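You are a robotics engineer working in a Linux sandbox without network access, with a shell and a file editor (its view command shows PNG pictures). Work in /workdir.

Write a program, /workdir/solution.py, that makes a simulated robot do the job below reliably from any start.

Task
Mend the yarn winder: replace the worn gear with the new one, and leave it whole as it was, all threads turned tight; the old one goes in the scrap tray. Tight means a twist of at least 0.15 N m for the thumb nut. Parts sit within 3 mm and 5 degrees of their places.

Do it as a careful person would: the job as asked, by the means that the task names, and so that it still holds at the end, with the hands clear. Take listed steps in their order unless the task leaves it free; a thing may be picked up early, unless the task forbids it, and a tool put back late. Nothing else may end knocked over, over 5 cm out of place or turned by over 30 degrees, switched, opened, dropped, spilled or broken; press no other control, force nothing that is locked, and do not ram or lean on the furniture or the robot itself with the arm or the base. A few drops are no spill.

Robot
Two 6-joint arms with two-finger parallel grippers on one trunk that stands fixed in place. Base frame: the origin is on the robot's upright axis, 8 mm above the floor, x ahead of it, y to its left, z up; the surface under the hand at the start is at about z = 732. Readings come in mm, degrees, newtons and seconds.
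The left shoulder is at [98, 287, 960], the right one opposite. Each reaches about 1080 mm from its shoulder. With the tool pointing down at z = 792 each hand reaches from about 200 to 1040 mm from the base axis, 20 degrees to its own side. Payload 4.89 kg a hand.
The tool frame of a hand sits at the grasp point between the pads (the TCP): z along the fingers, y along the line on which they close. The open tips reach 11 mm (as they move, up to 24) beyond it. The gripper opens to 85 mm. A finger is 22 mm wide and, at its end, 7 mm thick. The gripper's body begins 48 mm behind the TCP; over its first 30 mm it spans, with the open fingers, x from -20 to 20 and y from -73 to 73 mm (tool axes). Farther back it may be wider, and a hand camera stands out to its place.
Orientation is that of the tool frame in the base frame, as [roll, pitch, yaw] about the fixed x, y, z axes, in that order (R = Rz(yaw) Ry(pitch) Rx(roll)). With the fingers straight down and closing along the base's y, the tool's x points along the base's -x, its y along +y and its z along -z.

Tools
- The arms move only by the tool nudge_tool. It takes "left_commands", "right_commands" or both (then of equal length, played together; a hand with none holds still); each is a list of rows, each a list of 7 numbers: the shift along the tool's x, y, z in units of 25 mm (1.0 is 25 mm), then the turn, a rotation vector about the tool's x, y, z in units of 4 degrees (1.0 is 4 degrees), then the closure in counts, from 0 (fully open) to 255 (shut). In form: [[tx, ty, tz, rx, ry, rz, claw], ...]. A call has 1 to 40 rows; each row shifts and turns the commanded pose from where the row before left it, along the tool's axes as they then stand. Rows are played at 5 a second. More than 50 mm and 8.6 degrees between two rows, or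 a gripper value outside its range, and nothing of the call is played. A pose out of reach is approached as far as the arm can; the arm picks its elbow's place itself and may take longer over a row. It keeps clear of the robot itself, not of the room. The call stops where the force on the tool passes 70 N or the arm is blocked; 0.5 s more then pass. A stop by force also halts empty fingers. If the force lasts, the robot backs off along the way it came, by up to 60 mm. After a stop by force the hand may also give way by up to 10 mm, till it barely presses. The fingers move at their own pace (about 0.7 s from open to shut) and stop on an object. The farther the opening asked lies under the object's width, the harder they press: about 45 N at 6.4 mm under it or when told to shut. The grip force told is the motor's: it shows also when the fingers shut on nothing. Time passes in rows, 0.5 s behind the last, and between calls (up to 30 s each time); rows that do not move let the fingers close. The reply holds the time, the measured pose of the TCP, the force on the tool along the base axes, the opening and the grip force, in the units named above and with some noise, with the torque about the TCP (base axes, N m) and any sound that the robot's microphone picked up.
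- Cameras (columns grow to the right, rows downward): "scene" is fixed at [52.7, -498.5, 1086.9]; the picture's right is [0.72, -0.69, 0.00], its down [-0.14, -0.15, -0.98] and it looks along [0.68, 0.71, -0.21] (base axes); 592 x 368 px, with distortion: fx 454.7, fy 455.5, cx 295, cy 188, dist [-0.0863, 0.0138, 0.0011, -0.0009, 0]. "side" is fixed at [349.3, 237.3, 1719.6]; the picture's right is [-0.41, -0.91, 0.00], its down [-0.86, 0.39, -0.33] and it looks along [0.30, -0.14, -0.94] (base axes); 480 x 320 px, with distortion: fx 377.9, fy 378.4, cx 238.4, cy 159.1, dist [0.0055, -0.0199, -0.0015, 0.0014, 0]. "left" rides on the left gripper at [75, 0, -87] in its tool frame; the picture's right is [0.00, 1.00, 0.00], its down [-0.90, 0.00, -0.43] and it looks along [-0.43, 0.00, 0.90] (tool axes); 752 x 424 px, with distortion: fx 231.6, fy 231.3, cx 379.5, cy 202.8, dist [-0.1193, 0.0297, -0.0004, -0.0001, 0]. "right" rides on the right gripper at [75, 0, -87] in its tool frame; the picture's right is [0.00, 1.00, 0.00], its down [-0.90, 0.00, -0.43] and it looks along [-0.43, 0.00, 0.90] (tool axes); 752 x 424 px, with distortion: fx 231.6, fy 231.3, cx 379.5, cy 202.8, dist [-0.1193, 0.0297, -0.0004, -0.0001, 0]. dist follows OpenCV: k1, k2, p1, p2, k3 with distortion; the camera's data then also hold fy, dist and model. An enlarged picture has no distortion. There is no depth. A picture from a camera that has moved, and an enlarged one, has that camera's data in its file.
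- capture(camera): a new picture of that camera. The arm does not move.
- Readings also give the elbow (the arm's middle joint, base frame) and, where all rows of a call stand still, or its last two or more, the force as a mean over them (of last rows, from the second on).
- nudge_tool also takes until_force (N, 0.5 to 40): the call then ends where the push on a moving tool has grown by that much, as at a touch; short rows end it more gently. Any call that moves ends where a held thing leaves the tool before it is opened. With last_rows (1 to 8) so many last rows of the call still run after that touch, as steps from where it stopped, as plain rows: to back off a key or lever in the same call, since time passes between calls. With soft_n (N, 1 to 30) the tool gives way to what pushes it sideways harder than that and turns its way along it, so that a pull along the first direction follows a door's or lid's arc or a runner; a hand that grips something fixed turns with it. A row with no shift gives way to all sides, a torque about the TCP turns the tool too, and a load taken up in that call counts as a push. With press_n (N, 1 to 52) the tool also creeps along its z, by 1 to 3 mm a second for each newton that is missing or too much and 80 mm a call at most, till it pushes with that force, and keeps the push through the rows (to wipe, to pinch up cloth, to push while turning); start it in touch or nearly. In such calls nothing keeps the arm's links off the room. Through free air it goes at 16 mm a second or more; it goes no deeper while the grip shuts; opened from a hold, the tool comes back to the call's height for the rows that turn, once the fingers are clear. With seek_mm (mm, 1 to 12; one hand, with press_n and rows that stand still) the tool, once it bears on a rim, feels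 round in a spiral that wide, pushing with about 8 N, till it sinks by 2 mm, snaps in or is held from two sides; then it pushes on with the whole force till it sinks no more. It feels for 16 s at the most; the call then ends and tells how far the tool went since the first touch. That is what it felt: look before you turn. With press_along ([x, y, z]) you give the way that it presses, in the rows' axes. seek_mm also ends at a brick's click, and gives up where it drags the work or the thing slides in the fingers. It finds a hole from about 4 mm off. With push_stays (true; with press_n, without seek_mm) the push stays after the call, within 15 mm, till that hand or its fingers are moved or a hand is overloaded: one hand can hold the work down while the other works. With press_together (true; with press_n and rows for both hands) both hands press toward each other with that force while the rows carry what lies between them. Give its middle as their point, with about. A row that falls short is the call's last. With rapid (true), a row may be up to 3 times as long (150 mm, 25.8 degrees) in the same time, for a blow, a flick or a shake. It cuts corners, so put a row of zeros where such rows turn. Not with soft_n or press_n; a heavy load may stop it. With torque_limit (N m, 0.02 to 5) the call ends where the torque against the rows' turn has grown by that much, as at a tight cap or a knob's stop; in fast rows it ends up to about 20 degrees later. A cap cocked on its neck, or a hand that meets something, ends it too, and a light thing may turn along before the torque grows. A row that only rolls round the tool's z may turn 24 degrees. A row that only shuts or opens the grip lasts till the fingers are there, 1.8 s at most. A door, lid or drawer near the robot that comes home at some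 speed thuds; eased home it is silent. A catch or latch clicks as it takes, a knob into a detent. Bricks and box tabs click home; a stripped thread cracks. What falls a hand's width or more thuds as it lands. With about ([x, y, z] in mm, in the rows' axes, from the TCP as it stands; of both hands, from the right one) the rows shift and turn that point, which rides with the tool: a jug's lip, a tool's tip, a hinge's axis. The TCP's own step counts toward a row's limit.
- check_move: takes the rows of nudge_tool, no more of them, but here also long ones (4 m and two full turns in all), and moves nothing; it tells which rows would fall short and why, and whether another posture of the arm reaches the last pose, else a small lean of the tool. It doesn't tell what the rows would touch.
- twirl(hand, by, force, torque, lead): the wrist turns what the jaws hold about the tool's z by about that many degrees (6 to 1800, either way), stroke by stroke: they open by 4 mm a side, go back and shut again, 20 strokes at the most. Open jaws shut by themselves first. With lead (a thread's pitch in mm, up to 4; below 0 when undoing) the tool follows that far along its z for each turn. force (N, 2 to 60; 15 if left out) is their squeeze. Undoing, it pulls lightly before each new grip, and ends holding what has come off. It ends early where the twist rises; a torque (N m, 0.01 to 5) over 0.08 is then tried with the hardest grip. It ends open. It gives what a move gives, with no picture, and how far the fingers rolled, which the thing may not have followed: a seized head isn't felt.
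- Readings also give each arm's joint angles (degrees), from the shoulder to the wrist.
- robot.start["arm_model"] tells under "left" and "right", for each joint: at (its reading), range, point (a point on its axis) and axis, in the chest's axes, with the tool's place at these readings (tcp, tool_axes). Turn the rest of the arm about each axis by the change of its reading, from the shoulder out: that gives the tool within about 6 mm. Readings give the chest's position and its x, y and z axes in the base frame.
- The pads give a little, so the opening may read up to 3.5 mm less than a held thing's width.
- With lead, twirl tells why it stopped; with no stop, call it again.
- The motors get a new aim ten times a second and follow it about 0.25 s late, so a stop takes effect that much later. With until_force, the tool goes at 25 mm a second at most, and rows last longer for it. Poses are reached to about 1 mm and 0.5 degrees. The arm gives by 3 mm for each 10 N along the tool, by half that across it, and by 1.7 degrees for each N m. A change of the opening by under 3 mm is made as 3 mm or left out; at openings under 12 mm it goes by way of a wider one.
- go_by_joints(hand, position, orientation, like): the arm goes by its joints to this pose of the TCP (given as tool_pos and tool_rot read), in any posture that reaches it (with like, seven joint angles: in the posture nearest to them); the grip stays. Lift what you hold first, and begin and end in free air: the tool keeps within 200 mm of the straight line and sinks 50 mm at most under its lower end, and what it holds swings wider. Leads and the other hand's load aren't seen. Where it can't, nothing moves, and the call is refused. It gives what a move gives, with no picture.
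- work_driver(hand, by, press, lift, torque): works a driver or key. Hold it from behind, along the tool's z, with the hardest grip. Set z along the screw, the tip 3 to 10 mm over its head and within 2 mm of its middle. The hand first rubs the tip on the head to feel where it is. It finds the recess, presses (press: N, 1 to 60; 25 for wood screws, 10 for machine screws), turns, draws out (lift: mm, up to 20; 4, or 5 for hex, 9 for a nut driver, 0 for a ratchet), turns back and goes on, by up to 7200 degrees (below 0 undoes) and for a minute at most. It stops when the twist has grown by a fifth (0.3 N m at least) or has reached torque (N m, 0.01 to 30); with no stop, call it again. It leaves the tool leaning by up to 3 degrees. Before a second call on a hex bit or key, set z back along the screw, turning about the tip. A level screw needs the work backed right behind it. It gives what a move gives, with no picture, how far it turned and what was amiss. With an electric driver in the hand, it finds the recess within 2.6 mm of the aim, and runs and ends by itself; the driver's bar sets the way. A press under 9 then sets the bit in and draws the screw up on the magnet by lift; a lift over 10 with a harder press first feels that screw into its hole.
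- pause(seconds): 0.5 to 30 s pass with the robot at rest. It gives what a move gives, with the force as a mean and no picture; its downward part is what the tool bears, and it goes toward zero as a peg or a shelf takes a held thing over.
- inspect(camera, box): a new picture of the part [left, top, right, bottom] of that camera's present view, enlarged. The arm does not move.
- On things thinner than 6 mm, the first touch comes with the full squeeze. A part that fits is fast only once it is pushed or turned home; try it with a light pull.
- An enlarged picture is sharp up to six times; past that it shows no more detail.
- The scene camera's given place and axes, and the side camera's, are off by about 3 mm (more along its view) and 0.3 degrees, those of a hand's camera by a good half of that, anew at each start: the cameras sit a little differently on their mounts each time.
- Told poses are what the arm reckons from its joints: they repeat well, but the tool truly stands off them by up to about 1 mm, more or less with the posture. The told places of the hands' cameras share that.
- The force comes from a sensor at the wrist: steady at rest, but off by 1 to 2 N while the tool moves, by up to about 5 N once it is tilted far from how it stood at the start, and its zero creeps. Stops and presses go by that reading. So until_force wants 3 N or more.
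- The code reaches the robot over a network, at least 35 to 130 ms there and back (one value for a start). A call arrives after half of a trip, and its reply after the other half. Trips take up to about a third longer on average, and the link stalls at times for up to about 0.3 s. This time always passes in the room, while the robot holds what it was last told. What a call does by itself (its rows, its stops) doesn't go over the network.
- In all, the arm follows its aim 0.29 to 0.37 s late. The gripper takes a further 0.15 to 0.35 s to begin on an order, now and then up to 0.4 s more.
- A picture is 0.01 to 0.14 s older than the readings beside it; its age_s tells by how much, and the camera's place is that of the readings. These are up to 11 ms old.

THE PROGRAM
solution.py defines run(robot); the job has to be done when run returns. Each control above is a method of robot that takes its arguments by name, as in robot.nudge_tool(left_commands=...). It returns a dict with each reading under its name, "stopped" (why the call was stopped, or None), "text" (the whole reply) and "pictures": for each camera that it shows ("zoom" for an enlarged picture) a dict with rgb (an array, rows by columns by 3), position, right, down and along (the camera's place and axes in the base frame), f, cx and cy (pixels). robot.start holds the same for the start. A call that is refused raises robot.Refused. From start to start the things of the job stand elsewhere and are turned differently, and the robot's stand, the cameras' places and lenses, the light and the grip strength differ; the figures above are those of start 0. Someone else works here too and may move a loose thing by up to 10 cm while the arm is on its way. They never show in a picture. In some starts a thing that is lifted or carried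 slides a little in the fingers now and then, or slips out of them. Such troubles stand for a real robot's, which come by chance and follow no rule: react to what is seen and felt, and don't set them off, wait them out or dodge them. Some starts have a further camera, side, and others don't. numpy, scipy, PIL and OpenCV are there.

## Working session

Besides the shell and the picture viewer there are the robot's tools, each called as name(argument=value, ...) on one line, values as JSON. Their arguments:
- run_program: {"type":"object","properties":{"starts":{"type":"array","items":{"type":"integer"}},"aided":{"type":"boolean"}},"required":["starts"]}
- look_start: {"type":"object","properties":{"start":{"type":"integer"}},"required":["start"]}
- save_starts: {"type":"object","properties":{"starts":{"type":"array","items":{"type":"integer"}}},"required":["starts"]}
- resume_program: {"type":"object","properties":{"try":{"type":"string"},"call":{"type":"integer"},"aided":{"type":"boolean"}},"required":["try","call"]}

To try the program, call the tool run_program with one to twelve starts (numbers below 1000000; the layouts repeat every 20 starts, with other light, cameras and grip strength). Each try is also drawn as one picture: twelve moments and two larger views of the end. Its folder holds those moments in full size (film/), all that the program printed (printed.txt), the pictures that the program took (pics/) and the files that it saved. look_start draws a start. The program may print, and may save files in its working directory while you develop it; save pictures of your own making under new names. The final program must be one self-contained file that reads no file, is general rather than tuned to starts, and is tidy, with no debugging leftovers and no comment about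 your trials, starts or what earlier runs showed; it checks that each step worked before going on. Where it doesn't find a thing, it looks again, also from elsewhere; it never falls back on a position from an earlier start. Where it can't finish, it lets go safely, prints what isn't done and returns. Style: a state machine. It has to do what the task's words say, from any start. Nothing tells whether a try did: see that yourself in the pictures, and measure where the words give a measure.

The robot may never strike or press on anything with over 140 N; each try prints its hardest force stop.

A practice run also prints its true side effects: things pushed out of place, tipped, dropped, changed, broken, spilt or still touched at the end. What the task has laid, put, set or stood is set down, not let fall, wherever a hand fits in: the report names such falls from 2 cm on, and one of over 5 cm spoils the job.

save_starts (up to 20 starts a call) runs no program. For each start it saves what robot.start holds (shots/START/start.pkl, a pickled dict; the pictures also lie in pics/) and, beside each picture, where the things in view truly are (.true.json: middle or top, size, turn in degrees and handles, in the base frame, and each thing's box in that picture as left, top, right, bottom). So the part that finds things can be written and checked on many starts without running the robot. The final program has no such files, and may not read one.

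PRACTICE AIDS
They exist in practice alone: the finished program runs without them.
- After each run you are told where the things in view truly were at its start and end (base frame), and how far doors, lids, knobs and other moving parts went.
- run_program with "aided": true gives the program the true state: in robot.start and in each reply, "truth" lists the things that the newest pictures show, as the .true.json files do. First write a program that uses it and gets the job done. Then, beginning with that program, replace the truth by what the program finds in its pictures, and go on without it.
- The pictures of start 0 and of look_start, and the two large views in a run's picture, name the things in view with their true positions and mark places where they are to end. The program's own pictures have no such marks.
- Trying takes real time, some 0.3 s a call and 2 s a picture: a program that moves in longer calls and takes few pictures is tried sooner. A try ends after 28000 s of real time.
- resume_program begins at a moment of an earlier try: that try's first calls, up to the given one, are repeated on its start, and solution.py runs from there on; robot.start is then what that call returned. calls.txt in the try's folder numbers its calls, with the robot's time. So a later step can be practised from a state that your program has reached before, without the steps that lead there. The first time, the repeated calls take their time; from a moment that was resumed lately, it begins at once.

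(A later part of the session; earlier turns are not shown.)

```bash
cd /workdir && cat > g16.py <<'E'
import re,glob,sys,collections,numpy as np
S=collections.defaultdict(list)
for f in sum((glob.glob(f'runs/{k}_*/log.txt') for k in sys.argv[1:]),[]):
    st=None
    for l in open(f):
        m=re.match(r'([A-Z_]+)  (.*?) ([A-Z]+) t',l)
        if m: st=m.group(1); nm=m.group(2).split()[0] if m.group(2).endswith('gear') else ''
        m=re.match(r'     @\d+ find pts(\d+) g\d+ span(\d+).*score (-?[\d.]+)',l)
        if m and st!='SEARCH': S[st,min(int(m.group(1)),1000),nm if m.group(1)=='408' else '',m.group(2)].append(float(m.group(3)))
for k,v in sorted(S.items()): print(k,len(v),' '.join('%.2f'%x for x in sorted(v)[:9]),'med %.2f'%np.median(v))
E
python3 g16.py 019 020
```

```text
('ALIGN', 80, '', '110') 13 0.94 0.95 0.95 0.96 0.96 0.96 0.96 0.97 0.97 med 0.96
('ALIGN', 160, '', '2') 40 0.51 0.56 0.61 0.65 0.66 0.66 0.67 0.68 0.68 med 0.76
('ALIGN', 160, '', '8') 40 0.51 0.56 0.61 0.63 0.66 0.66 0.67 0.68 0.68 med 0.76
('ALIGN', 219, '', '2') 71 0.33 0.39 0.40 0.47 0.52 0.52 0.53 0.54 0.55 med 0.62
('ALIGN', 219, '', '8') 71 0.32 0.38 0.40 0.40 0.51 0.53 0.53 0.54 0.54 med 0.63
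('ALIGN', 224, '', '2') 32 0.60 0.65 0.65 0.67 0.68 0.72 0.74 0.75 0.76 med 0.79
('ALIGN', 224, '', '8') 32 0.60 0.65 0.67 0.67 0.68 0.72 0.74 0.74 0.75 med 0.79
('ALIGN', 248, '', '2') 29 0.51 0.52 0.53 0.53 0.56 0.56 0.58 0.58 0.59 med 0.62
('ALIGN', 248, '', '8') 29 0.51 0.52 0.53 0.53 0.56 0.56 0.57 0.58 0.59 med 0.62
('ALIGN', 408, 'new', '2') 18 0.48 0.57 0.58 0.62 0.63 0.69 0.70 0.71 0.71 med 0.71
('ALIGN', 408, 'new', '8') 18 0.45 0.57 0.59 0.62 0.62 0.69 0.70 0.71 0.71 med 0.71
('ALIGN', 408, 'worn', '2') 18 0.38 0.43 0.43 0.44 0.46 0.46 0.47 0.47 0.47 med 0.47
('ALIGN', 408, 'worn', '8') 18 0.38 0.41 0.43 0.44 0.46 0.46 0.47 0.47 0.48 med 0.48
('FINAL_CHECK', 80, '', '25') 13 0.90 0.93 0.93 0.95 0.95 0.95 0.95 0.96 0.96 med 0.95
('FINAL_CHECK', 408, '', '30') 13 0.43 0.43 0.44 0.46 0.46 0.47 0.47 0.47 0.51 med 0.47
('FIND_WINDER', 122, '', '10') 20 0.83 0.87 0.89 0.89 0.89 0.89 0.90 0.91 0.92 med 0.92
('FIND_WINDER', 224, '', '260') 20 0.41 0.47 0.49 0.49 0.51 0.58 0.58 0.64 0.64 med 0.65
('FIND_WINDER', 1000, '', '12') 20 0.68 0.69 0.71 0.72 0.75 0.77 0.77 0.77 0.78 med 0.78
('FIND_WINDER', 1000, '', '5') 20 0.63 0.63 0.66 0.66 0.67 0.68 0.70 0.70 0.71 med 0.71
('GRASP', 160, '', '3') 49 0.46 0.58 0.61 0.63 0.64 0.65 0.65 0.67 0.67 med 0.77
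('GRASP', 219, '', '3') 130 -0.12 -0.02 -0.01 0.00 0.01 0.01 0.21 0.26 0.32 med 0.71
('GRASP', 224, '', '3') 56 0.07 0.21 0.23 0.25 0.38 0.52 0.54 0.67 0.67 med 0.77
('GRASP', 248, '', '3') 41 0.49 0.50 0.53 0.54 0.54 0.55 0.55 0.56 0.57 med 0.65
('GRASP', 408, 'new', '3') 32 0.14 0.22 0.42 0.47 0.61 0.62 0.62 0.63 0.66 med 0.71
('GRASP', 408, 'worn', '3') 32 0.28 0.35 0.35 0.41 0.42 0.42 0.43 0.43 0.43 med 0.46
('LOOK', 80, '', '25') 61 0.90 0.90 0.91 0.91 0.92 0.93 0.93 0.93 0.93 med 0.96
('LOOK', 122, '', '10') 1 0.93 med 0.93
('LOOK', 160, '', '20') 80 0.70 0.70 0.70 0.71 0.71 0.73 0.73 0.74 0.74 med 0.82
('LOOK', 219, '', '20') 161 0.30 0.41 0.44 0.48 0.49 0.53 0.57 0.62 0.66 med 0.74
('LOOK', 224, '', '20') 73 0.02 0.57 0.62 0.63 0.63 0.64 0.64 0.64 0.65 med 0.76
('LOOK', 248, '', '20') 69 0.06 0.47 0.50 0.50 0.51 0.54 0.54 0.55 0.56 med 0.66
('LOOK', 284, '', '12') 1 0.62 med 0.62
('LOOK', 408, 'new', '20') 34 0.08 0.69 0.71 0.73 0.73 0.73 0.74 0.75 0.75 med 0.78
('LOOK', 408, 'worn', '20') 34 0.14 0.41 0.41 0.43 0.44 0.44 0.44 0.44 0.45 med 0.46
('SURVEY', 80, '', '115') 20 0.96 0.96 0.96 0.96 0.97 0.97 0.97 0.97 0.98 med 0.98
('SURVEY', 122, '', '10') 19 0.88 0.89 0.90 0.90 0.90 0.90 0.91 0.91 0.93 med 0.93
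('SURVEY', 408, '', '115') 36 0.01 0.02 0.02 0.06 0.06 0.07 0.09 0.09 0.09 med 0.49
('SURVEY', 1000, '', '12') 19 0.68 0.68 0.69 0.71 0.72 0.74 0.74 0.74 0.74 med 0.74
```

```bash
cd /workdir && ls && cat build.sh && wc -l p1_vision.py p2_arm.py p2_things.py p2_job.py && cat p2_job.py
```

```text
aided.py
build.sh
clean.py
dev.py
ds.py
dv.py
dv2.py
ed.py
exp1.py
exp2.py
exp3.py
f1.py
f2.py
f3.py
f4.py
f5.py
f6.py
g1.py
g10.py
g11.py
g12.py
g13.py
g14.py
g15.py
g16.py
g2.py
g3.py
g4.py
g5.py
g6.py
g7.out
g7.py
g8.py
g9.py
lg.sh
lib0.py
mont.py
off.pkl
p1_v1.py
p1_vision.py
p2_arm.py
p2_job.py
p2_things.py
p2_v1.py
p3_dev.py
p4_drop.py
p5_collect.py
pics
rp.py
runs
s1.py
sh.sh
shots
solution.py
start0
summ.py
t1.py
t2.py
v2
v3
v4
vis.py
#!/bin/bash
cd /workdir; cat p1_vision.py p2_arm.py p2_things.py p2_job.py > clean.py
if [ "$1" = dev ]; then cat clean.py p3_dev.py $2 > solution.py; else cp clean.py solution.py; fi
python3 -c "import solution" && wc -l solution.py
  467 p1_vision.py
  176 p2_arm.py
  237 p2_things.py
  658 p2_job.py
 1538 total


# ---------------------------------------------------------------- the job

class Aim(Enum):
    ASIDE = "take off the {}"
    SCRAP = "put the {} in the scrap tray"
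    MOUNT = "fit the {}"


class State(Enum):
    FIND_WINDER = auto()
    SURVEY = auto()
    LOOK = auto()
    SEARCH = auto()
    GRASP = auto()
    MAKE_ROOM = auto()
    UNSCREW = auto()
    DRAW_OFF = auto()
    CARRY = auto()
    ALIGN = auto()
    SET_DOWN = auto()
    SLIP_ON = auto()
    PRESS_HOME = auto()
    SCREW_DOWN = auto()
    TIGHTEN = auto()
    LET_GO = auto()
    NEXT_STEP = auto()
    FINAL_CHECK = auto()
    FINISH = auto()
    RECOVER = auto()
    GIVE_UP = auto()
    DONE = auto()


OUTER_GEARS = [(-54, 0, 30), (54, 0, 30)]
RESTING_LEVELS = (0, 24, 49)    # table or tray, base or gears, cover
BEFORE_LEAFLET = 170            # its drawings of the parts stand farther back
VIEW_YAWS = (0, 0, 70, -70)     # each setback brings the next one
LINE_OF_SIGHT = np.linspace((0, -30, 30), (0, -75, 87), 15)  # to the camera, in the hand's axes
TALLEST_PART = 84
PITCH = 1.25
STROKE = 240
FIRM = 0.25                     # N m; the task asks for 0.15
MOST_STATES = 700
TROUBLES_PER_STEP = 8


class Job:
    """Each state is the method of its name, which returns the next state.

    A step moves one thing. It begins and ends with LOOK, and is repeated until the thing is
    seen where it belongs.
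    """

    def __init__(self, robot):
        self.robot = robot
        ahead = upright((680, 0, 735), -90)
        self.arms = [Arm(robot, side, ahead) for side in ("right", "left")]
        self.table, self.frame = Table(), frame_shape()

        self.cone, self.wheel, self.cover = winding_cone(), hand_wheel(), gear_cover()
        self.worn, self.new, self.tray = gear("worn", 0.26), gear("new", SEEN), scrap_tray()
        left, right = thumb_nut("left", -125), thumb_nut("right", 125)
        stack = [self.cone, right, self.wheel, left, self.cover]
        for thing in stack + [self.worn]:
            thing.pose = thing.seat
        self.things = stack + [self.worn, self.new, self.tray]
        self.steps = [(thing, Aim.ASIDE) for thing in stack] + [(self.worn, Aim.SCRAP)]
        self.steps += [(thing, Aim.MOUNT) for thing in [self.new] + stack[::-1]]

        self.grip = None        # by which the thing is taken
        self.hold = None        # its pose in the hand's axes, while it is carried
        self.bound_for = None   # the aim of this carry: the step's, or ASIDE for a new grip
        self.goal = None        # the place that it is carried to, with the hand's yaw there
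        self.leads = None       # the search that has been under way since the last good grasp
        self.tried = []         # the hand's poses in the grasps that have failed since then
        self.checked = False
        self.states = self.troubles = self.setbacks = 0

    def run(self):
        state = State.FIND_WINDER
        while state is not State.DONE:
            self.states += 1
            if self.states > MOST_STATES or self.troubles > TROUBLES_PER_STEP:
                state = State.GIVE_UP
            try:
                state = getattr(self, state.name.lower())()
            except (Trouble, self.robot.Refused) as trouble:
                print(f"{self.thing.name}, {state.name.lower()}: {trouble}")
                self.troubles += 1
                state = State.DONE if state is State.GIVE_UP else State.RECOVER

    # -------- what is known

    @property
    def thing(self):
        return self.steps[0][0]

    @property
    def aim(self):
        return self.steps[0][1]

    @property
    def gripping(self):
        return self.arm.opening < self.grip.width and -7 < self.arm.width - self.grip.width < 6

    @property
    def laden(self):
        """Whether the thing is still in the fingers, if only by a corner."""
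        return self.hold is not None and self.arm.width > self.arm.opening + 4

    def obstacles(self):
        others = [t for t in self.things if t.pose is not None and t is not self.thing]
        return [(self.frame, Pose())] + [(t.shape, t.pose) for t in others]

    def winder_shape(self):
        shape = Shape().add(self.frame)
        for thing in self.things:
            if thing.in_place and thing not in (self.worn, self.new):
                shape.add(thing.shape, thing.seat.p)
        return shape

    def is_another(self, thing, fit):
        """Whether another small part, or one of the outer gears, has been mistaken for a thing."""
        small = [t for t in self.things if t not in (self.cover, self.tray)]
        known = [t.middle for t in small if t is not thing and t.pose is not None] + OUTER_GEARS
        gaps = norm((known - thing.middle_at(fit.pose)) * (1, 1, 0.6), axis=1)
        return thing in small and gaps.min() < 15

    def achieved(self):
        thing = self.thing
        if not thing.secured or thing.pose.tilt > 4:
            return False
        if self.aim is Aim.MOUNT:
            askew = thing is self.wheel and abs(wrapped(thing.pose.yaw - thing.seat.yaw)) > 4
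            return thing.in_place and not askew
        if self.aim is Aim.SCRAP:
            return np.abs(self.tray.pose.inv(thing.pose.p)).max() < 32
        return thing.pose.z < 3

    # -------- planning

    def places(self, aim):
        """Where the thing can go, best first. Room is kept for the cover until it is off."""
        if aim is not Aim.ASIDE:
            return [self.thing.seat.p if aim is Aim.MOUNT else self.tray.pose(4 * UP)]
        obstacles = self.obstacles()
        if (self.cover, Aim.ASIDE) in self.steps[1:]:
            kept = self.table.free_spots(self.cover, obstacles)[0]
            obstacles.append((self.cover.shape, Pose(kept)))
        return self.table.free_spots(self.thing, obstacles)

    def arm_fits(self, hand, skyline):
        """Whether the arm gets to a pose and back, with its wrist clear of things and leaflet."""
        joints, backed_off = (self.arm.wrist_joints(hand @ Pose(z * UP)) for z in (0, 45))
        return (joints is not None and backed_off is not None
                and self.table.clearance(skyline, joints) > 65
                and joints[-1, 1] < max(hand.p[1], 60) + 20)

    def plan_grasp(self):
        """The best untried grasp for which there is room, if need be a little off its middle."""
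        thing, obstacles = self.thing, self.obstacles()
        options = thing.grasps(self.arm.pose.yaw)
        if thing.on_pin:
            return options[0]
        options.sort(key=lambda option: sum(np.sum(option[1].R * q.R) > 2.8 for q in self.tried))
        wide, swept = self.table.skyline(obstacles, 60), {}
        for grip in thing.grips:
            opened = hand_shape(grip.width + 12)
            body = hand_shape(grip.width).add(opened).add(opened, 45 * UP)
            swept[grip.width] = np.vstack([body.cloud, LINE_OF_SIGHT])
        for margin in (4, 0):
            skyline = self.table.skyline(obstacles, margin)
            for (grip, hand), offset in product(options, (0, 5, -5)):
                hand = hand @ Pose((0, offset, 0))
                if self.arm_fits(hand, wide):
                    lift = -self.table.clearance(skyline, hand(swept[grip.width]))
                    if lift < 4.5 + hand.tilt / 8:
                        return grip, hand.raised(max(lift, 0))
        return None

    def plan_goal(self):
        """The best place, and for a leaning hand a yaw at which there is room for it."""
        obstacles, fingers = self.obstacles(), hand_shape(self.grip.width + 12).cloud
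        skyline, wide = (self.table.skyline(obstacles, margin) for margin in (10, 60))
        for place, yaw in product(self.places(self.bound_for), (0, 45, -45, 90, -90, 130, -130)):
            self.goal = upright(place, yaw)
            hand = self.hand_at_goal()
            lift = -self.table.clearance(skyline, hand(fingers))
            only_table = lift <= max(0, -hand(fingers)[:, 2].min())
            if self.bound_for is not Aim.ASIDE or (only_table and self.arm_fits(hand, wide)):
                return
        raise Trouble("there is no room to set it down")

    def plan_route(self, there):
        """The lowest way, straight or round a corner, that also clears a part that was moved."""
        here = self.arm.pose
        skyline = np.maximum(self.table.skyline(self.obstacles(), 8), TALLEST_PART)
        load = np.vstack([hand_shape(self.arm.width).cloud, self.hold(self.thing.shape.cloud)])

        def route(*stops):
            track = [here] + [q for a, b in zip(stops, stops[1:]) for q in between(a, b, 8)]
            height = 12 - min(self.table.clearance(skyline, q.at_height(0)(load)) for q in track)
            return [stop.at_height(height) for stop in stops] + [there]

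        corners = [Pose(axis * (there.p - here.p)) @ here for axis in np.eye(3)[:2]]
        routes = [route(here, there)] + [route(here, corner, there) for corner in corners]
        return min(routes, key=lambda stops: stops[0].z + 10 * len(stops))

    def hand_at_goal(self):
        """The hand's pose that stands the held thing on its goal, as upright as it can."""
        thing = self.thing
        x, y, z = UP if any(self.grip.rolls) else self.hold.R[:, 2]
        pitch = np.clip(np.degrees(np.arctan2(y, z)), -MAX_LEAN, MAX_LEAN)
        lean = rotation((0, -np.degrees(np.arcsin(x)), 0)) @ rotation((pitch, 0, 0))
        pose = thing.resting(self.goal.p, self.goal.R @ lean @ self.hold.R)
        if self.bound_for is Aim.MOUNT:
            pose = pose.turned(wrapped(thing.seat.yaw - pose.yaw, thing.period) * UP, pose.p)
        return pose @ self.hold.inv

    def over_goal(self, gap):
        """The hand's pose with the thing a little above what it goes on or into."""
        top = {Aim.MOUNT: self.thing.pin, Aim.SCRAP: self.tray.height, Aim.ASIDE: 4}[self.bound_for]
        return self.hand_at_goal().raised(top + gap + self.hold.tilt / 9 - self.goal.z)

    # -------- looking

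    def choose_arm(self, *points):
        """Go on with the same arm if it reaches the points easily, else with the nearer one."""
        def stretch(arm):
            return max(arm.stretch(point) for point in points)

        if stretch(self.arm) > EASY_REACH:
            self.arm = min(self.arms, key=stretch)
        for other in self.arms:
            if other is not self.arm:
                other.withdraw()
        if not self.arm.calibrated and not self.calibrate():
            raise Trouble(f"the {self.arm.side} camera could not make out the winder")
        return self.arm

    def calibrate(self):
        """Let the arm check its camera and take its own measure of where the winder is."""
        arm = self.arm
        for stand in ((0, 0, TRAVEL_HEIGHT), (0, -60, TRAVEL_HEIGHT + 30)):
            arm.travel(arm.within_reach(stand))
            if not arm.check_mount():
                continue
            guesses = [Pose(z * UP) for z in range(-12, 13, 3)]
            picture = arm.look(60 * UP, 98)
            fit = picture.find(self.winder_shape(), guesses, 12, (3, 3, 3, 0, 0, 2))[0]
            if fit.score > SEEN:
                arm.frame, arm.calibrated = arm.frame @ upright(fit.pose.p, fit.pose.yaw), True
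                return True
        return False

    def sweep(self, thing, around):
        """Yield where a thing shows from high up: around a point, then all over the table."""
        stands = [np.r_[around[:2], 0], *grid((0, -280, 280), (40, -170))]
        for stand, shift in product(stands, [np.zeros(3), *grid((-100, 100), (-80, 80))]):
            arm, middle = self.choose_arm(stand), stand + shift
            arm.travel(arm.within_reach((stand[0], min(stand[1], 100), VIEW_HEIGHT)))
            picture = arm.look(middle + UP * thing.height / 2, 90 + thing.span).only(thing.tint)
            fits = thing.spot(picture, [Pose(middle)], 115)
            if thing.pose is not None and thing.grips:
                fallen = thing.glimpse_fallen(picture, middle, 115, RESTING_LEVELS)
                fits += [fit for fit in fallen if fit.pose.p[1] < BEFORE_LEAFLET]
            tried = []
            for fit in ranked(fits):
                place = thing.middle_at(fit.pose)
                if not self.is_another(thing, fit) and all(apart(place, p) > 15 for p in tried):
                    tried.append(place)
                    yield fit.pose

    def find_tray(self):
        tray = self.tray
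        arm = self.choose_arm(tray.pose.p)
        arm.travel(arm.within_reach(tray.pose.p + (0, -20, TRAVEL_HEIGHT)))
        fits = tray.spot(arm.look(tray.middle, 110), [tray.pose], 25)
        pose = fits[0].pose if fits else next(self.sweep(tray, tray.pose.p), None)
        if pose is None:
            raise Trouble("the scrap tray is nowhere to be seen")
        tray.pose = pose.at_height(0)

    # -------- states: finding

    def find_winder(self):
        arm = self.arm
        self.arms[1].withdraw()
        for stand in ((0, -20), (0, -170), (200, -20), (-120, -100)):
            arm.travel(arm.within_reach((*stand, VIEW_HEIGHT + 20)))
            picture = arm.look(np.array([*stand, 50]), 210)
            wheel = picture.find(self.wheel.shape, [Pose((*stand, 50))], 260, (4, 4, 0, 0, 0, 0))[0]
            guesses = [upright(wheel.pose.p, a) @ self.wheel.seat.inv for a in range(-90, 91, 2)]
            fit = picture.find(self.winder_shape(), guesses, 5, (4, 4, 10, 0, 0, 2))[0]
            if fit.score > SEEN - 0.1:
                before = arm.frame
                arm.frame = before @ upright(fit.pose.p, fit.pose.yaw)
                if self.calibrate():
                    self.arms[1].frame = arm.frame
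                    return State.SURVEY
                arm.frame = before
        print("The winder is nowhere to be seen.")
        return State.GIVE_UP

    def survey(self):
        """Find bare room on the table, the tray and the new gear before anything is taken apart."""
        self.arm.travel(self.arm.within_reach((0, -140, VIEW_HEIGHT)))
        self.table.survey(self.arm.look(np.array([0, -140, 0]), 230))
        for thing, end in ((self.tray, 1), (self.new, -1)):
            pose = next(self.sweep(thing, (185 * end, 40)), None)
< truncated lines 386-404 >
...m.travel(hand.raised(max(0, 4 - room)), opening)

    def measure(self, picture):
        """The thing's pose in a near picture. Where there is doubt, it may have fallen over."""
        thing, tinted = self.thing, picture.only(self.thing.tint)
        fits = []
        if thing.pose.tilt < 2:
            fits = thing.spot(tinted if self.leads else picture, [thing.pose], 20)
        if self.setbacks or not fits or fits[0].score < thing.least_score + 0.1:
            levels = np.unique(np.maximum(thing.bottom_at(thing.pose) + np.array([-12, 0, 12]), 0))
            fallen = thing.spot_fallen(tinted, thing.middle, 20, levels)
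            if not fits or (fallen and fallen[0].evidence > 1.1 * fits[0].evidence):
                fits = fallen
        if not fits or self.is_another(thing, fits[0]):
            return None
        pose = fits[0].pose
        if pose.tilt < 3:
            return upright(pose.p, pose.yaw)
        gap = self.table.clearance(self.table.skyline(self.obstacles(), 0), pose(thing.shape.cloud))
        return thing.grounded(picture, pose, max(gap, 0), 0.05)

    def look(self):
        """Hover over the thing and measure it; the step is over if it is where it belongs."""
        thing = self.thing
        if self.aim is Aim.SCRAP and self.setbacks:
            self.find_tray()
        self.hover()
        picture = self.arm.look(thing.middle, thing.span)
        pose = self.measure(picture)
        if pose is None:
            self.setbacks += 1
            return State.SEARCH
        if thing.secured and self.leads is None and thing is not self.cover:
            thing.tint = picture.tint(thing.shape, pose)
        before, thing.pose = thing.middle, pose
        if self.achieved():
            return State.NEXT_STEP
        if self.aim is not Aim.MOUNT and thing.in_place and thing.secured:
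            heir = self.new if thing is self.worn else thing
            heir.seat = upright(thing.seat.p, 0 if thing is self.cover else pose.yaw)
        return State.LOOK if apart(before, thing.middle) > 8 else State.GRASP

    def search(self):
        """Take up the next lead; LOOK comes back here if it is a false one."""
        leads, self.leads = self.leads or self.sweep(self.thing, self.thing.middle), None
        pose = next(leads, None)
        if pose is None:
            print(f"The {self.thing.name} is nowhere to be seen.")
            return State.GIVE_UP
        self.thing.pose, self.leads = pose, leads
        return State.LOOK

    # -------- states: taking

    def grasp(self):
        arm, thing = self.arm, self.thing
        grasp = self.plan_grasp()
        if grasp is None:
            return State.MAKE_ROOM
        self.grip, hand = grasp
        self.tried.append(hand)
        top = hand.inv(thing.pose(thing.shape.cloud))[:, 2].max()
        arm.travel(hand @ Pose((top + 28) * UP), self.grip.width + 12)
        if arm.play(arm.way(hand, pace=5), until_force=5):
            if norm(arm.pose.p - hand.p) > 3:
                raise Trouble("the fingers touched something on the way down")
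            hand = arm.pose.raised(1.5)
        fits = thing.spot(arm.look(thing.middle, thing.span), [thing.pose], 3, slack=0.1)
        if not fits or apart(fits[0].pose.p, thing.pose.p) > 4:
            raise Trouble("it is no longer between the fingers")
        arm.settle(Pose((fits[0].pose.p - thing.pose.p) * (1, 1, 0)) @ hand)
        thing.pose = fits[0].pose
        arm.play(arm.jaws(0))
        if not self.gripping:
            raise Trouble(f"the fingers shut to {arm.width:.0f} mm")
        self.leads, self.tried = None, []
        to_secure = thing.on_pin and self.aim is Aim.MOUNT and not thing.secured
        if thing.on_pin and thing.fixing is Fixing.THREAD:
            return State.SCREW_DOWN if to_secure else State.UNSCREW
        if to_secure and thing.fixing is Fixing.SNAP:
            return State.PRESS_HOME
        self.hold = arm.pose.inv @ thing.pose
        return State.DRAW_OFF

    def make_room(self):
        """Where a part that lies aside is in the hand's way, first put that one elsewhere."""
        middle = self.thing.middle
        near = [other for other in self.things if other is not self.thing and other.grips
                and other.secured and not other.on_pin and apart(other.middle, middle) < 90]
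        if not near:
            raise Trouble("there is no room for the hand")
        other = min(near, key=lambda other: apart(other.middle, middle))
        other.secured, self.leads, self.tried = False, None, []
        self.table.rule_out(Shape().round(90, 0, 90, 1), Pose(middle))
        self.steps.insert(0, (other, Aim.SCRAP if other is self.worn else Aim.ASIDE))
        return State.LOOK

    def swing_to(self, end):
        """Rows that open the jaws and roll the hand towards one end (1 or -1) of its stroke."""
        arm = self.arm
        wrist = arm.wrist - arm.pose.yaw
        middle = np.clip(wrist, -45, 45) - wrist
        return arm.jaws(self.grip.width + 9) + arm.roll(middle + end * STROKE / 2 - arm.pose.yaw)

    def unscrew(self):
        """Turn the nut stroke by stroke, and feel with a light pull whether it has come off."""
        arm, thing, pull = self.arm, self.thing, 3.5
        arm.play(self.swing_to(-1) + arm.wait(3))
        unloaded, back = arm.push, []
        while thing.pose.z < thing.pin - 2:
            stroke = arm.jaws(0) + arm.roll(STROKE, pitch=PITCH)
            arm.play(back + stroke + arm.rise(pull) + arm.wait(2))
            if not self.gripping:
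                raise Trouble("the fingers lost it")
            if arm.push > unloaded - 3:
                self.hold = Pose(-(self.grip.height + self.grip.depth) * UP)
                return State.DRAW_OFF
            thing.pose = thing.pose.raised(PITCH * STROKE / 360)
            back = arm.rise(-pull) + self.swing_to(-1)
        raise Trouble("it has not come off its thread")

    def draw_off(self):
        """Lift the thing slowly until it is clear of its pin, or of whatever it lay against."""
        arm, thing = self.arm, self.thing
        thing.secured = False
        ready = self.grip is thing.grips[0] and self.hold.tilt < 8
        self.bound_for = self.aim if ready else Aim.ASIDE
        rows = arm.rise(thing.pin + 8 - (arm.pose @ self.hold).z if thing.on_pin else 12)
        snapped = thing.on_pin and thing.fixing is Fixing.SNAP
        if arm.play(rows, **({} if snapped else {"until_force": 20})) or not self.gripping:
            raise Trouble("it did not come away")
        return State.CARRY

    # -------- states: carrying

    def carry(self):
        arm, thing = self.arm, self.thing
        self.plan_goal()
        arm.play(arm.way(*self.plan_route(self.over_goal(12)), pace=25))
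        thing.pose = arm.pose @ self.hold
        return State.ALIGN

    def align(self):
        """See how the thing lies in the fingers and where it is to go, and line the two up."""
        arm, thing = self.arm, self.thing
        picture = arm.look(thing.middle, thing.span)
        play = (1, 4, 4, 5, 0.3, thing.yaw_play)
        guesses = [picture.hand @ self.hold.turned((pitch, 0, 0), -self.grip.depth * UP).raised(z)
                   for z, pitch in product(range(-9, 4, 3), range(-24, 25, 6))]
        fit = picture.find(thing.shape, guesses, 8, play)[0]
        fit = picture.find(thing.shape, thing.spun(fit.pose), 2, play)[0]
        if fit.score < thing.least_score - 0.1 or not self.gripping:
            raise Trouble("it does not show in the fingers")
        self.hold = picture.hand.inv @ fit.pose
        if self.bound_for is not Aim.ASIDE:
            if self.hold.tilt > 8 or norm(self.hold((self.grip.height + self.grip.depth) * UP)) > 8:
                raise Trouble("it has slid too far in the fingers")
        if self.bound_for is Aim.MOUNT:
            fit = picture.fit(self.winder_shape(), Pose(), (0.5, 0.5, 0.1, 0, 0, 0.05), start=1.5)
            arm.frame = arm.frame @ upright(fit.pose.p, fit.pose.yaw)
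        if self.bound_for is Aim.SCRAP:
            fits = self.tray.spot(arm.look(self.tray.middle, 200), [self.tray.pose], 110)
            if not fits:
                raise Trouble("the tray is not under the hand")
            self.tray.pose = fits[0].pose.at_height(0)
            if apart(self.tray.pose.p, self.goal.p) > 8:
                return State.CARRY
        arm.settle(self.over_goal(4))
        return State.SLIP_ON if self.bound_for is Aim.MOUNT else State.SET_DOWN

    # -------- states: putting

    def lower(self):
        """Go down until the thing bears on something; tells how far it then is over its goal."""
        arm, goal = self.arm, self.hand_at_goal()
        arm.play(arm.rise(goal.z - 7 - arm.pose.z, pace=2.5), until_force=4)
        if not self.gripping:
            raise Trouble("the fingers lost it")
        return arm.pose.z - goal.z

    def set_down(self):
        allowed = 3 + self.arm.pose.tilt / 5  # leaning fingers may meet the table first
        if self.lower() > allowed and self.lower() > allowed:
            self.table.rule_out(self.thing.shape, self.goal)
            return State.CARRY
        self.thing.secured = True
        return State.LET_GO

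    def slip_on(self):
        """Lower the thing onto its shaft or stud, feeling for the hole where it bears on a rim."""
        arm, thing = self.arm, self.thing
        allowed = {Fixing.LOOSE: 1.5, Fixing.SNAP: 5, Fixing.THREAD: 9}[thing.fixing]
        for _ in range(4):
            if self.lower() < allowed:
                thing.secured = thing.fixing is Fixing.LOOSE
                return State.PRESS_HOME if thing.fixing is Fixing.SNAP else State.LET_GO
            arm.play(arm.wait(3), press_n=8, seek_mm=4)
        return State.CARRY

    def press_home(self):
        arm, thing = self.arm, self.thing
        arm.heard, thing.pose, self.hold = "", thing.seat, None
        for _ in range(14):
            arm.play(arm.rise(-3, pace=2))
            if "snap" in arm.heard or arm.push > 52:
                thing.secured = True
                break
        return State.LET_GO

    def screw_down(self):
        """Run the nut down with a light grip, which slips before the thread can come to harm."""
        arm, thing = self.arm, self.thing
        press, back = 1, []
        while thing.pose.z > thing.seat.z - 1:
            arm.play(back + self.swing_to(1) + arm.jaws(self.grip.width - 3) + arm.rise(-press))
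            if not self.gripping:
                raise Trouble("the fingers lost it")
            thing.pose, back = thing.pose.raised(-PITCH * STROKE / 360), arm.rise(press)
            if arm.play(arm.roll(-STROKE, pitch=PITCH), torque_limit=0.1):
                break
        binds_early = thing.pose.z > thing.seat.z + 2
        return State.UNSCREW if binds_early else State.TIGHTEN

    def tighten(self):
        """Turn on in small steps until the twist has read well over tight several times."""
        arm, thing = self.arm, self.thing
        arm.play(self.swing_to(0.4) + arm.wait(3))
        unloaded, firm, thing.pose = arm.twist, 0, thing.seat
        arm.play(arm.jaws(0))
        for _ in range(32):
            arm.play(arm.roll(-3, pace=1.1))
            firm += arm.twist - unloaded > FIRM
            if firm == 4:
                thing.secured = True
                break
        return State.LET_GO

    def let_go(self):
        """Ease off, open the fingers and draw them back over the thing."""
        arm, thing = self.arm, self.thing
        for _ in range(4):
            if abs(arm.push) > 8:
                arm.play(arm.rise(0.3 * arm.push))
        if self.hold is not None:
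            pose, self.hold = arm.pose @ self.hold, None
            thing.pose = upright(pose.p, pose.yaw) if pose.tilt < 25 else pose
        top = arm.pose.inv(thing.pose(thing.shape.cloud))[:, 2].max()
        clear = arm.pose @ Pose(max(top + 36, 10) * UP)
        opening, self.grip = self.grip.width + 12, None
        arm.play(arm.jaws(opening) + arm.way(clear, pace=15))
        return State.LOOK

    # -------- states: ending

    def next_step(self):
        self.troubles, self.setbacks, self.leads, self.tried = 0, 0, None, []
        if len(self.steps) == 1:
            return State.FINISH if self.checked else State.FINAL_CHECK
        self.steps.pop(0)
        return State.LOOK

    def final_check(self):
        """Look over the tray and the whole winder; what is in doubt gets its step once more."""
        self.checked, doubts = True, []
        self.find_tray()
        if not self.worn.spot(self.arm.look(self.tray.middle, 75), [self.tray.pose.raised(4)], 30):
            doubts.append((self.worn, Aim.SCRAP))
        arm = self.choose_arm(np.zeros(3))
        arm.travel(arm.within_reach(TRAVEL_HEIGHT * UP))
        picture = arm.look(60 * UP, 98)
        for thing in self.things:
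            if thing.fixing is not Fixing.LOOSE:
                fit = picture.fit(thing.shape, thing.seat, (2, 2, 1, 0, 0, thing.yaw_play))
                if fit.score < SEEN - 0.1 or norm(fit.pose.p - thing.seat.p) > 2.5:
                    doubts.append((thing, Aim.MOUNT))
        self.steps = doubts or self.steps
        return State.LOOK if doubts else State.FINISH

    def finish(self):
        self.arm.withdraw()
        print("The winder is mended, and the worn gear is in the scrap tray.")
        return State.DONE

    def recover(self):
        """Set a thing that is still held aside for a new grip, else get clear and look again."""
        arm, thing = self.arm, self.thing
        self.setbacks += 1
        arm.play(arm.wait(3))
        if self.new.pose is None:
            return State.SURVEY if self.arms[0].calibrated else State.FIND_WINDER
        if self.hold is None:
            if self.grip:
                self.let_go()
            false_lead = self.leads and self.troubles % 3 == 0
            return State.SEARCH if false_lead else State.LOOK
        thing.pose = arm.pose @ self.hold
        if not self.laden:
            self.hold = None
            arm.play(arm.way(overhead(arm.pose)))
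            if apart(thing.pose.p, thing.seat.p) > 3:
                return State.SEARCH
            thing.pose = thing.seat
            return State.LOOK
        if not thing.on_pin and self.bound_for is not Aim.ASIDE:
            self.bound_for = Aim.ASIDE
            return State.CARRY
        self.put_down_here()
        return State.LET_GO

    def put_down_here(self):
        arm = self.arm
        if arm.push < -5:
            arm.play(arm.rise(0.3 * arm.push))
        arm.play(arm.rise(-self.thing.bottom_at(arm.pose @ self.hold) - 5), until_force=6)

    def give_up(self):
        print("Not done: " + "; ".join(aim.value.format(thing.name) for thing, aim in self.steps))
        if self.laden:
            self.put_down_here()
        if self.grip:
            self.let_go()
        self.arm.withdraw()
        return State.DONE


def run(robot):
    Job(robot).run()
```

```bash
cd /workdir && cat p2_things.py
```

```text
# ---------------------------------------------------------------- things

SEEN = 0.4      # the least score at which a thing with clear edges counts as found
MAX_LEAN = 45   # of the hand, with its finger tips at the table
SLANTS = range(-30, 31, 5)
FREE = (4,) * 6  # the play of a fit that may shift and turn every way


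class Fixing(Enum):
    LOOSE = auto()
    SNAP = auto()
    THREAD = auto()


@dataclass
class Grip:
    """A place where the pads can hold a thing, and how the hand may be turned against it."""
    height: float
    width: float
    spins: Sequence = range(0, 360, 5)
    pitches: Sequence = range(-180, 180, 5)
    rolls: Sequence = (0,)

    @property
    def depth(self):
        """From the tool's centre point to where the pads bear."""
        return finger_length(self.width) - 6.5


def by_ends(height):
    return Grip(height / 2, height, pitches=[180], rolls=(-90, 90))


@dataclass(eq=False)
class Thing:
    name: str
    shape: Shape
    height: float
    span: float                 # a picture of it has to reach this far from its middle
    grips: Sequence = ()        # it is fitted by the first, with the hand along its axis
    tilts: Sequence = (0,)      # roughly how it may lie after a fall
    period: float = 1           # it looks the same after such a turn (1: round)
    yaw_step: float = 1         # turns that are tried when looking for it
    seat: Pose = None           # its foot's pose in the winder
    pin: float = 0              # the top of the shaft or stud that it goes on
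    fixing: Fixing = Fixing.LOOSE
    least_score: float = SEEN
    toothless: Shape = None     # what a blurred picture shows of a gear
    pose: Pose = None           # where it was last seen
    tint: np.ndarray = None     # its colour, once seen, unless it is clear
    secured: bool = True        # set down, snapped on or screwed tight since it was last lifted

    def middle_at(self, pose):
        return pose(UP * self.height / 2)

    def bottom_at(self, pose):
        return pose((self.toothless or self.shape).cloud)[:, 2].min()

    @property
    def middle(self):
        return self.middle_at(self.pose)

    @property
    def on_pin(self):
        upright_part = self.pose is not None and self.seat is not None and self.pose.tilt < 15
        return upright_part and apart(self.pose.p, self.seat.p) < 2.5 and self.pose.z < self.pin - 1

    @property
    def in_place(self):
        return self.on_pin and abs(self.pose.z - self.seat.z) < 1.5

    @property
    def yaw_play(self):
        return 3 if self.period > 1 else 0

    def spun(self, pose):
        """The pose in all turns about the thing's axis that are worth telling apart."""
        return [pose @ upright((0, 0, 0), wrapped(yaw, self.period))
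                for yaw in np.arange(0, self.period, self.yaw_step)]

    def resting(self, point, turn):
        """The pose in which it rests on a level surface at a point, turned as given."""
        pose = Pose(R=turn)
        return Pose(point - np.r_[self.middle_at(pose)[:2], self.bottom_at(pose)], turn)

    def spot(self, picture, guesses, span, slack=0.0):
        """Where it shows, if it differs from a guess only by a level shift and a spin."""
        guesses = [pose for guess in guesses for pose in self.spun(guess)]
        fits = picture.find(self.shape, guesses, span, (4, 4, 1, 0, 0, self.yaw_play))
        return [fit for fit in fits if fit.score > self.least_score - slack]

    def glimpse_fallen(self, picture, around, span, levels):
        """Where it may lie after a fall, as far as a picture from high up can tell."""
        return self.likely(picture, self.tumbled(picture, around, span, levels), slack=0.1)

    def spot_fallen(self, picture, around, span, levels):
        """Where it shows in a near picture, however it lies."""
        fits = self.tumbled(picture, around, span, levels)
        fits = [picture.find(self.shape, self.spun(fit.pose), 2, FREE)[0] for fit in fits]
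        return self.likely(picture, fits)

    def tumbled(self, picture, around, span, levels):
        """The best fits among all the ways in which it can lie at about one of these levels."""
        spins = range(-30, 31, 10) if self.period == 180 else [0]
        rough = []
        for tilt in self.tilts:
            headings = spread(0, 360, 15 / (np.sin(np.radians(tilt)) + 1e-3))[1:]
            turns = [rotation(polar(tilt, heading, 0)) @ rotation((self.pose.yaw + spin) * UP)
                     for heading, spin in product(headings, spins)]
            guesses = [self.resting(np.r_[around[:2], z], R) for z, R in product(levels, turns)]
            rough += picture.find(self.shape, guesses, span, FREE, step=self.span / 20)[:2]
        fits = [self.refine(picture, fit) for fit in ranked(rough)[:7]]
        if self.toothless:  # teeth mislead until a pose is nearly right, so blur them away, too
            disc = replace(self, shape=self.toothless, toothless=None)
            soft = picture.softened(min(2 * picture.scale(around), 12))
            fits += [fit for fit in disc.tumbled(soft, around, span, levels) if fit.score > SEEN]
        return fits

    def refine(self, picture, fit):
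        for angle, step in ((10, 2), (4, 1)):
            middle = self.middle_at(fit.pose)
            depth = 0.025 * step * (middle - picture.pose.p)
            guesses = [Pose(k * depth) @ fit.pose.turned(turn, middle)
                       for k, turn in product((-1, 0, 1), grid(*[(-angle, 0, angle)] * 3))]
            fit = picture.find(self.shape, guesses, 3 * step, FREE, step)[0]
        return fit

    def likely(self, picture, fits, slack=0.0):
        return [fit._replace(pose=self.grounded(picture, fit.pose, self.bottom_at(fit.pose), 0.025))
                for fit in ranked(fits)
                if fit.score > self.least_score - slack and self.bottom_at(fit.pose) > -25]

    def grounded(self, picture, pose, gap, doubt):
        """A picture leaves a share of the depth in doubt: close a gap under it that is smaller."""
        sight = self.middle_at(pose) - picture.pose.p
        return Pose(-sight * gap / sight[2]) @ pose if gap < doubt * norm(sight) else pose

    def grasps(self, yaw):
        """The ways to take it as (grip, hand's pose), best first; hands near a yaw are preferred.

        Where the hand cannot lean as far as the thing does, it should lean far enough to stand
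        the thing up by leaning the other way.
        """
        options = []
        for rank, grip in enumerate(self.grips):
            angles = np.array(list(product(grip.spins, grip.rolls, grip.pitches)))
            turns = self.pose.R @ Rotation.from_euler("ZYX", angles, degrees=True).as_matrix()
            steep = turns[:, 2, 2] > np.cos(np.radians(MAX_LEAN + 1))
            for pitch, turn in zip(np.abs(angles[steep, 2]), turns[steep]):
                hand = Pose(self.pose(grip.height * UP), turn) @ Pose(grip.depth * UP)
                cost = 50 * bool(rank or pitch) + 4 * max(0, pitch - MAX_LEAN)
                cost += max(hand.tilt, pitch) + 60 * abs(turn[2, 0]) + abs(hand.yaw - yaw) / 10
                if abs(hand.yaw) < 145:
                    options.append((cost, grip, hand))
        return [option[1:] for option in sorted(options, key=lambda option: option[0])]


def thumb_nut(side, x):
    return Thing(f"{side} thumb nut", nut_shape(), 16, 38, [Grip(11, 26), by_ends(16)],
                 (0, 22, 42, 65, 90, 145, 180), seat=Pose((x, 0, 49)), pin=60,
                 fixing=Fixing.THREAD, least_score=0.33)


def gear(age, least_score):
    grips = [Grip(19, 20, pitches=[0]), Grip(21, 20, pitches=SLANTS), Grip(5, 48), by_ends(24)]
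    return Thing(f"{age} gear", gear_shape(), 24, 48, grips, (0, 20, 50, 90, 133, 180), period=15,
                 yaw_step=3.75, seat=Pose((10, 0, 18)), pin=41, least_score=least_score,
                 toothless=toothless_gear_shape())


def winding_cone():
    return Thing("winding cone", cone_shape(), 83, 62, [Grip(45, 33)], (0, 20, 75, 99),
                 seat=Pose((54, 0, 50)), pin=75, fixing=Fixing.SNAP)


def hand_wheel():
    grips = [Grip(18, 28, spins=range(-40, 41, 5), pitches=[0]),
             Grip(22, 28, spins=(-20, 0, 20, 160, 180, 200), pitches=SLANTS), Grip(4, 68)]
    return Thing("hand wheel", wheel_shape(), 36, 55, grips, (0, 20, 50, 126, 180), period=360,
                 yaw_step=12, seat=Pose((-54, 0, 50)), pin=75, fixing=Fixing.SNAP)


def gear_cover():
    grips = [Grip(15.5, 12, spins=(0, 180), pitches=[0])]
    return Thing("gear cover", cover_shape(), 28, 85, grips, (0, 18), period=180, yaw_step=2.5,
                 seat=Pose((0, 0, 43)), pin=75, least_score=0.26)


def scrap_tray():
    return Thing("scrap tray", tray_shape(), 22, 85, period=90, yaw_step=5, least_score=0.5)


class Table:
    """A map of the table in square cells: what is bare, and how high things stand."""

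    CELL = 4
    PLACES = grid(np.arange(-700, 700, CELL), np.arange(-500, 500, CELL)).reshape(250, 350, 3)
    SPOTS = grid(np.arange(-330, 331, 15), np.arange(-270, -20, 15))

    def __init__(self):
        self.unfit = np.zeros(self.PLACES.shape[:2], bool)

    def cells(self, points):
        index = np.rint((points - self.PLACES[0, 0])[..., 1::-1] / self.CELL).astype(int)
        return tuple(np.moveaxis(np.clip(index, 0, np.array(self.unfit.shape) - 1), -1, 0))

    def survey(self, picture):
        """Rule out the cells that the picture does not show, or where it shows edges."""
        plain = cv2.GaussianBlur(picture.tensor[..., 2], (0, 0), 2) < 20
        plain = sample(plain.astype(np.uint8), picture.pixel(self.PLACES))
        self.unfit = cv2.erode(plain, np.ones((9, 9), np.uint8)) == 0

    def rule_out(self, shape, pose):
        self.unfit[self.cells(pose(shape.cloud))] = True

    def skyline(self, obstacles, margin):
        heights = np.zeros(self.unfit.shape, np.float32)
        for shape, pose in obstacles:
            points = pose(shape.cloud)
            np.maximum.at(heights, self.cells(points), points[:, 2])
        heights = cv2.morphologyEx(heights, cv2.MORPH_CLOSE, np.ones((3, 3), np.uint8))
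        size = 2 * round(margin / self.CELL) + 1
        return cv2.dilate(heights, cv2.getStructuringElement(cv2.MORPH_ELLIPSE, (size, size)))

    def clearance(self, skyline, points):
        """The least room in height under any of the points."""
        return float((points[..., 2] - skyline[self.cells(points)]).min())

    def free_spots(self, thing, obstacles):
        """Places to lay a thing aside: first the bare and roomy ones near its seat."""
        footprint = np.unique(thing.shape.cloud * (1, 1, 0) // self.CELL, axis=0) * self.CELL
        under = self.cells(self.SPOTS[:, None] + footprint)
        crowded = (self.skyline(obstacles, 36)[under] > 0).any(1)
        cost = norm(self.SPOTS - thing.seat.p, axis=1)
        return self.SPOTS[np.argsort(cost + 2000 * self.unfit[under].mean(1) + 5000 * crowded)]
```

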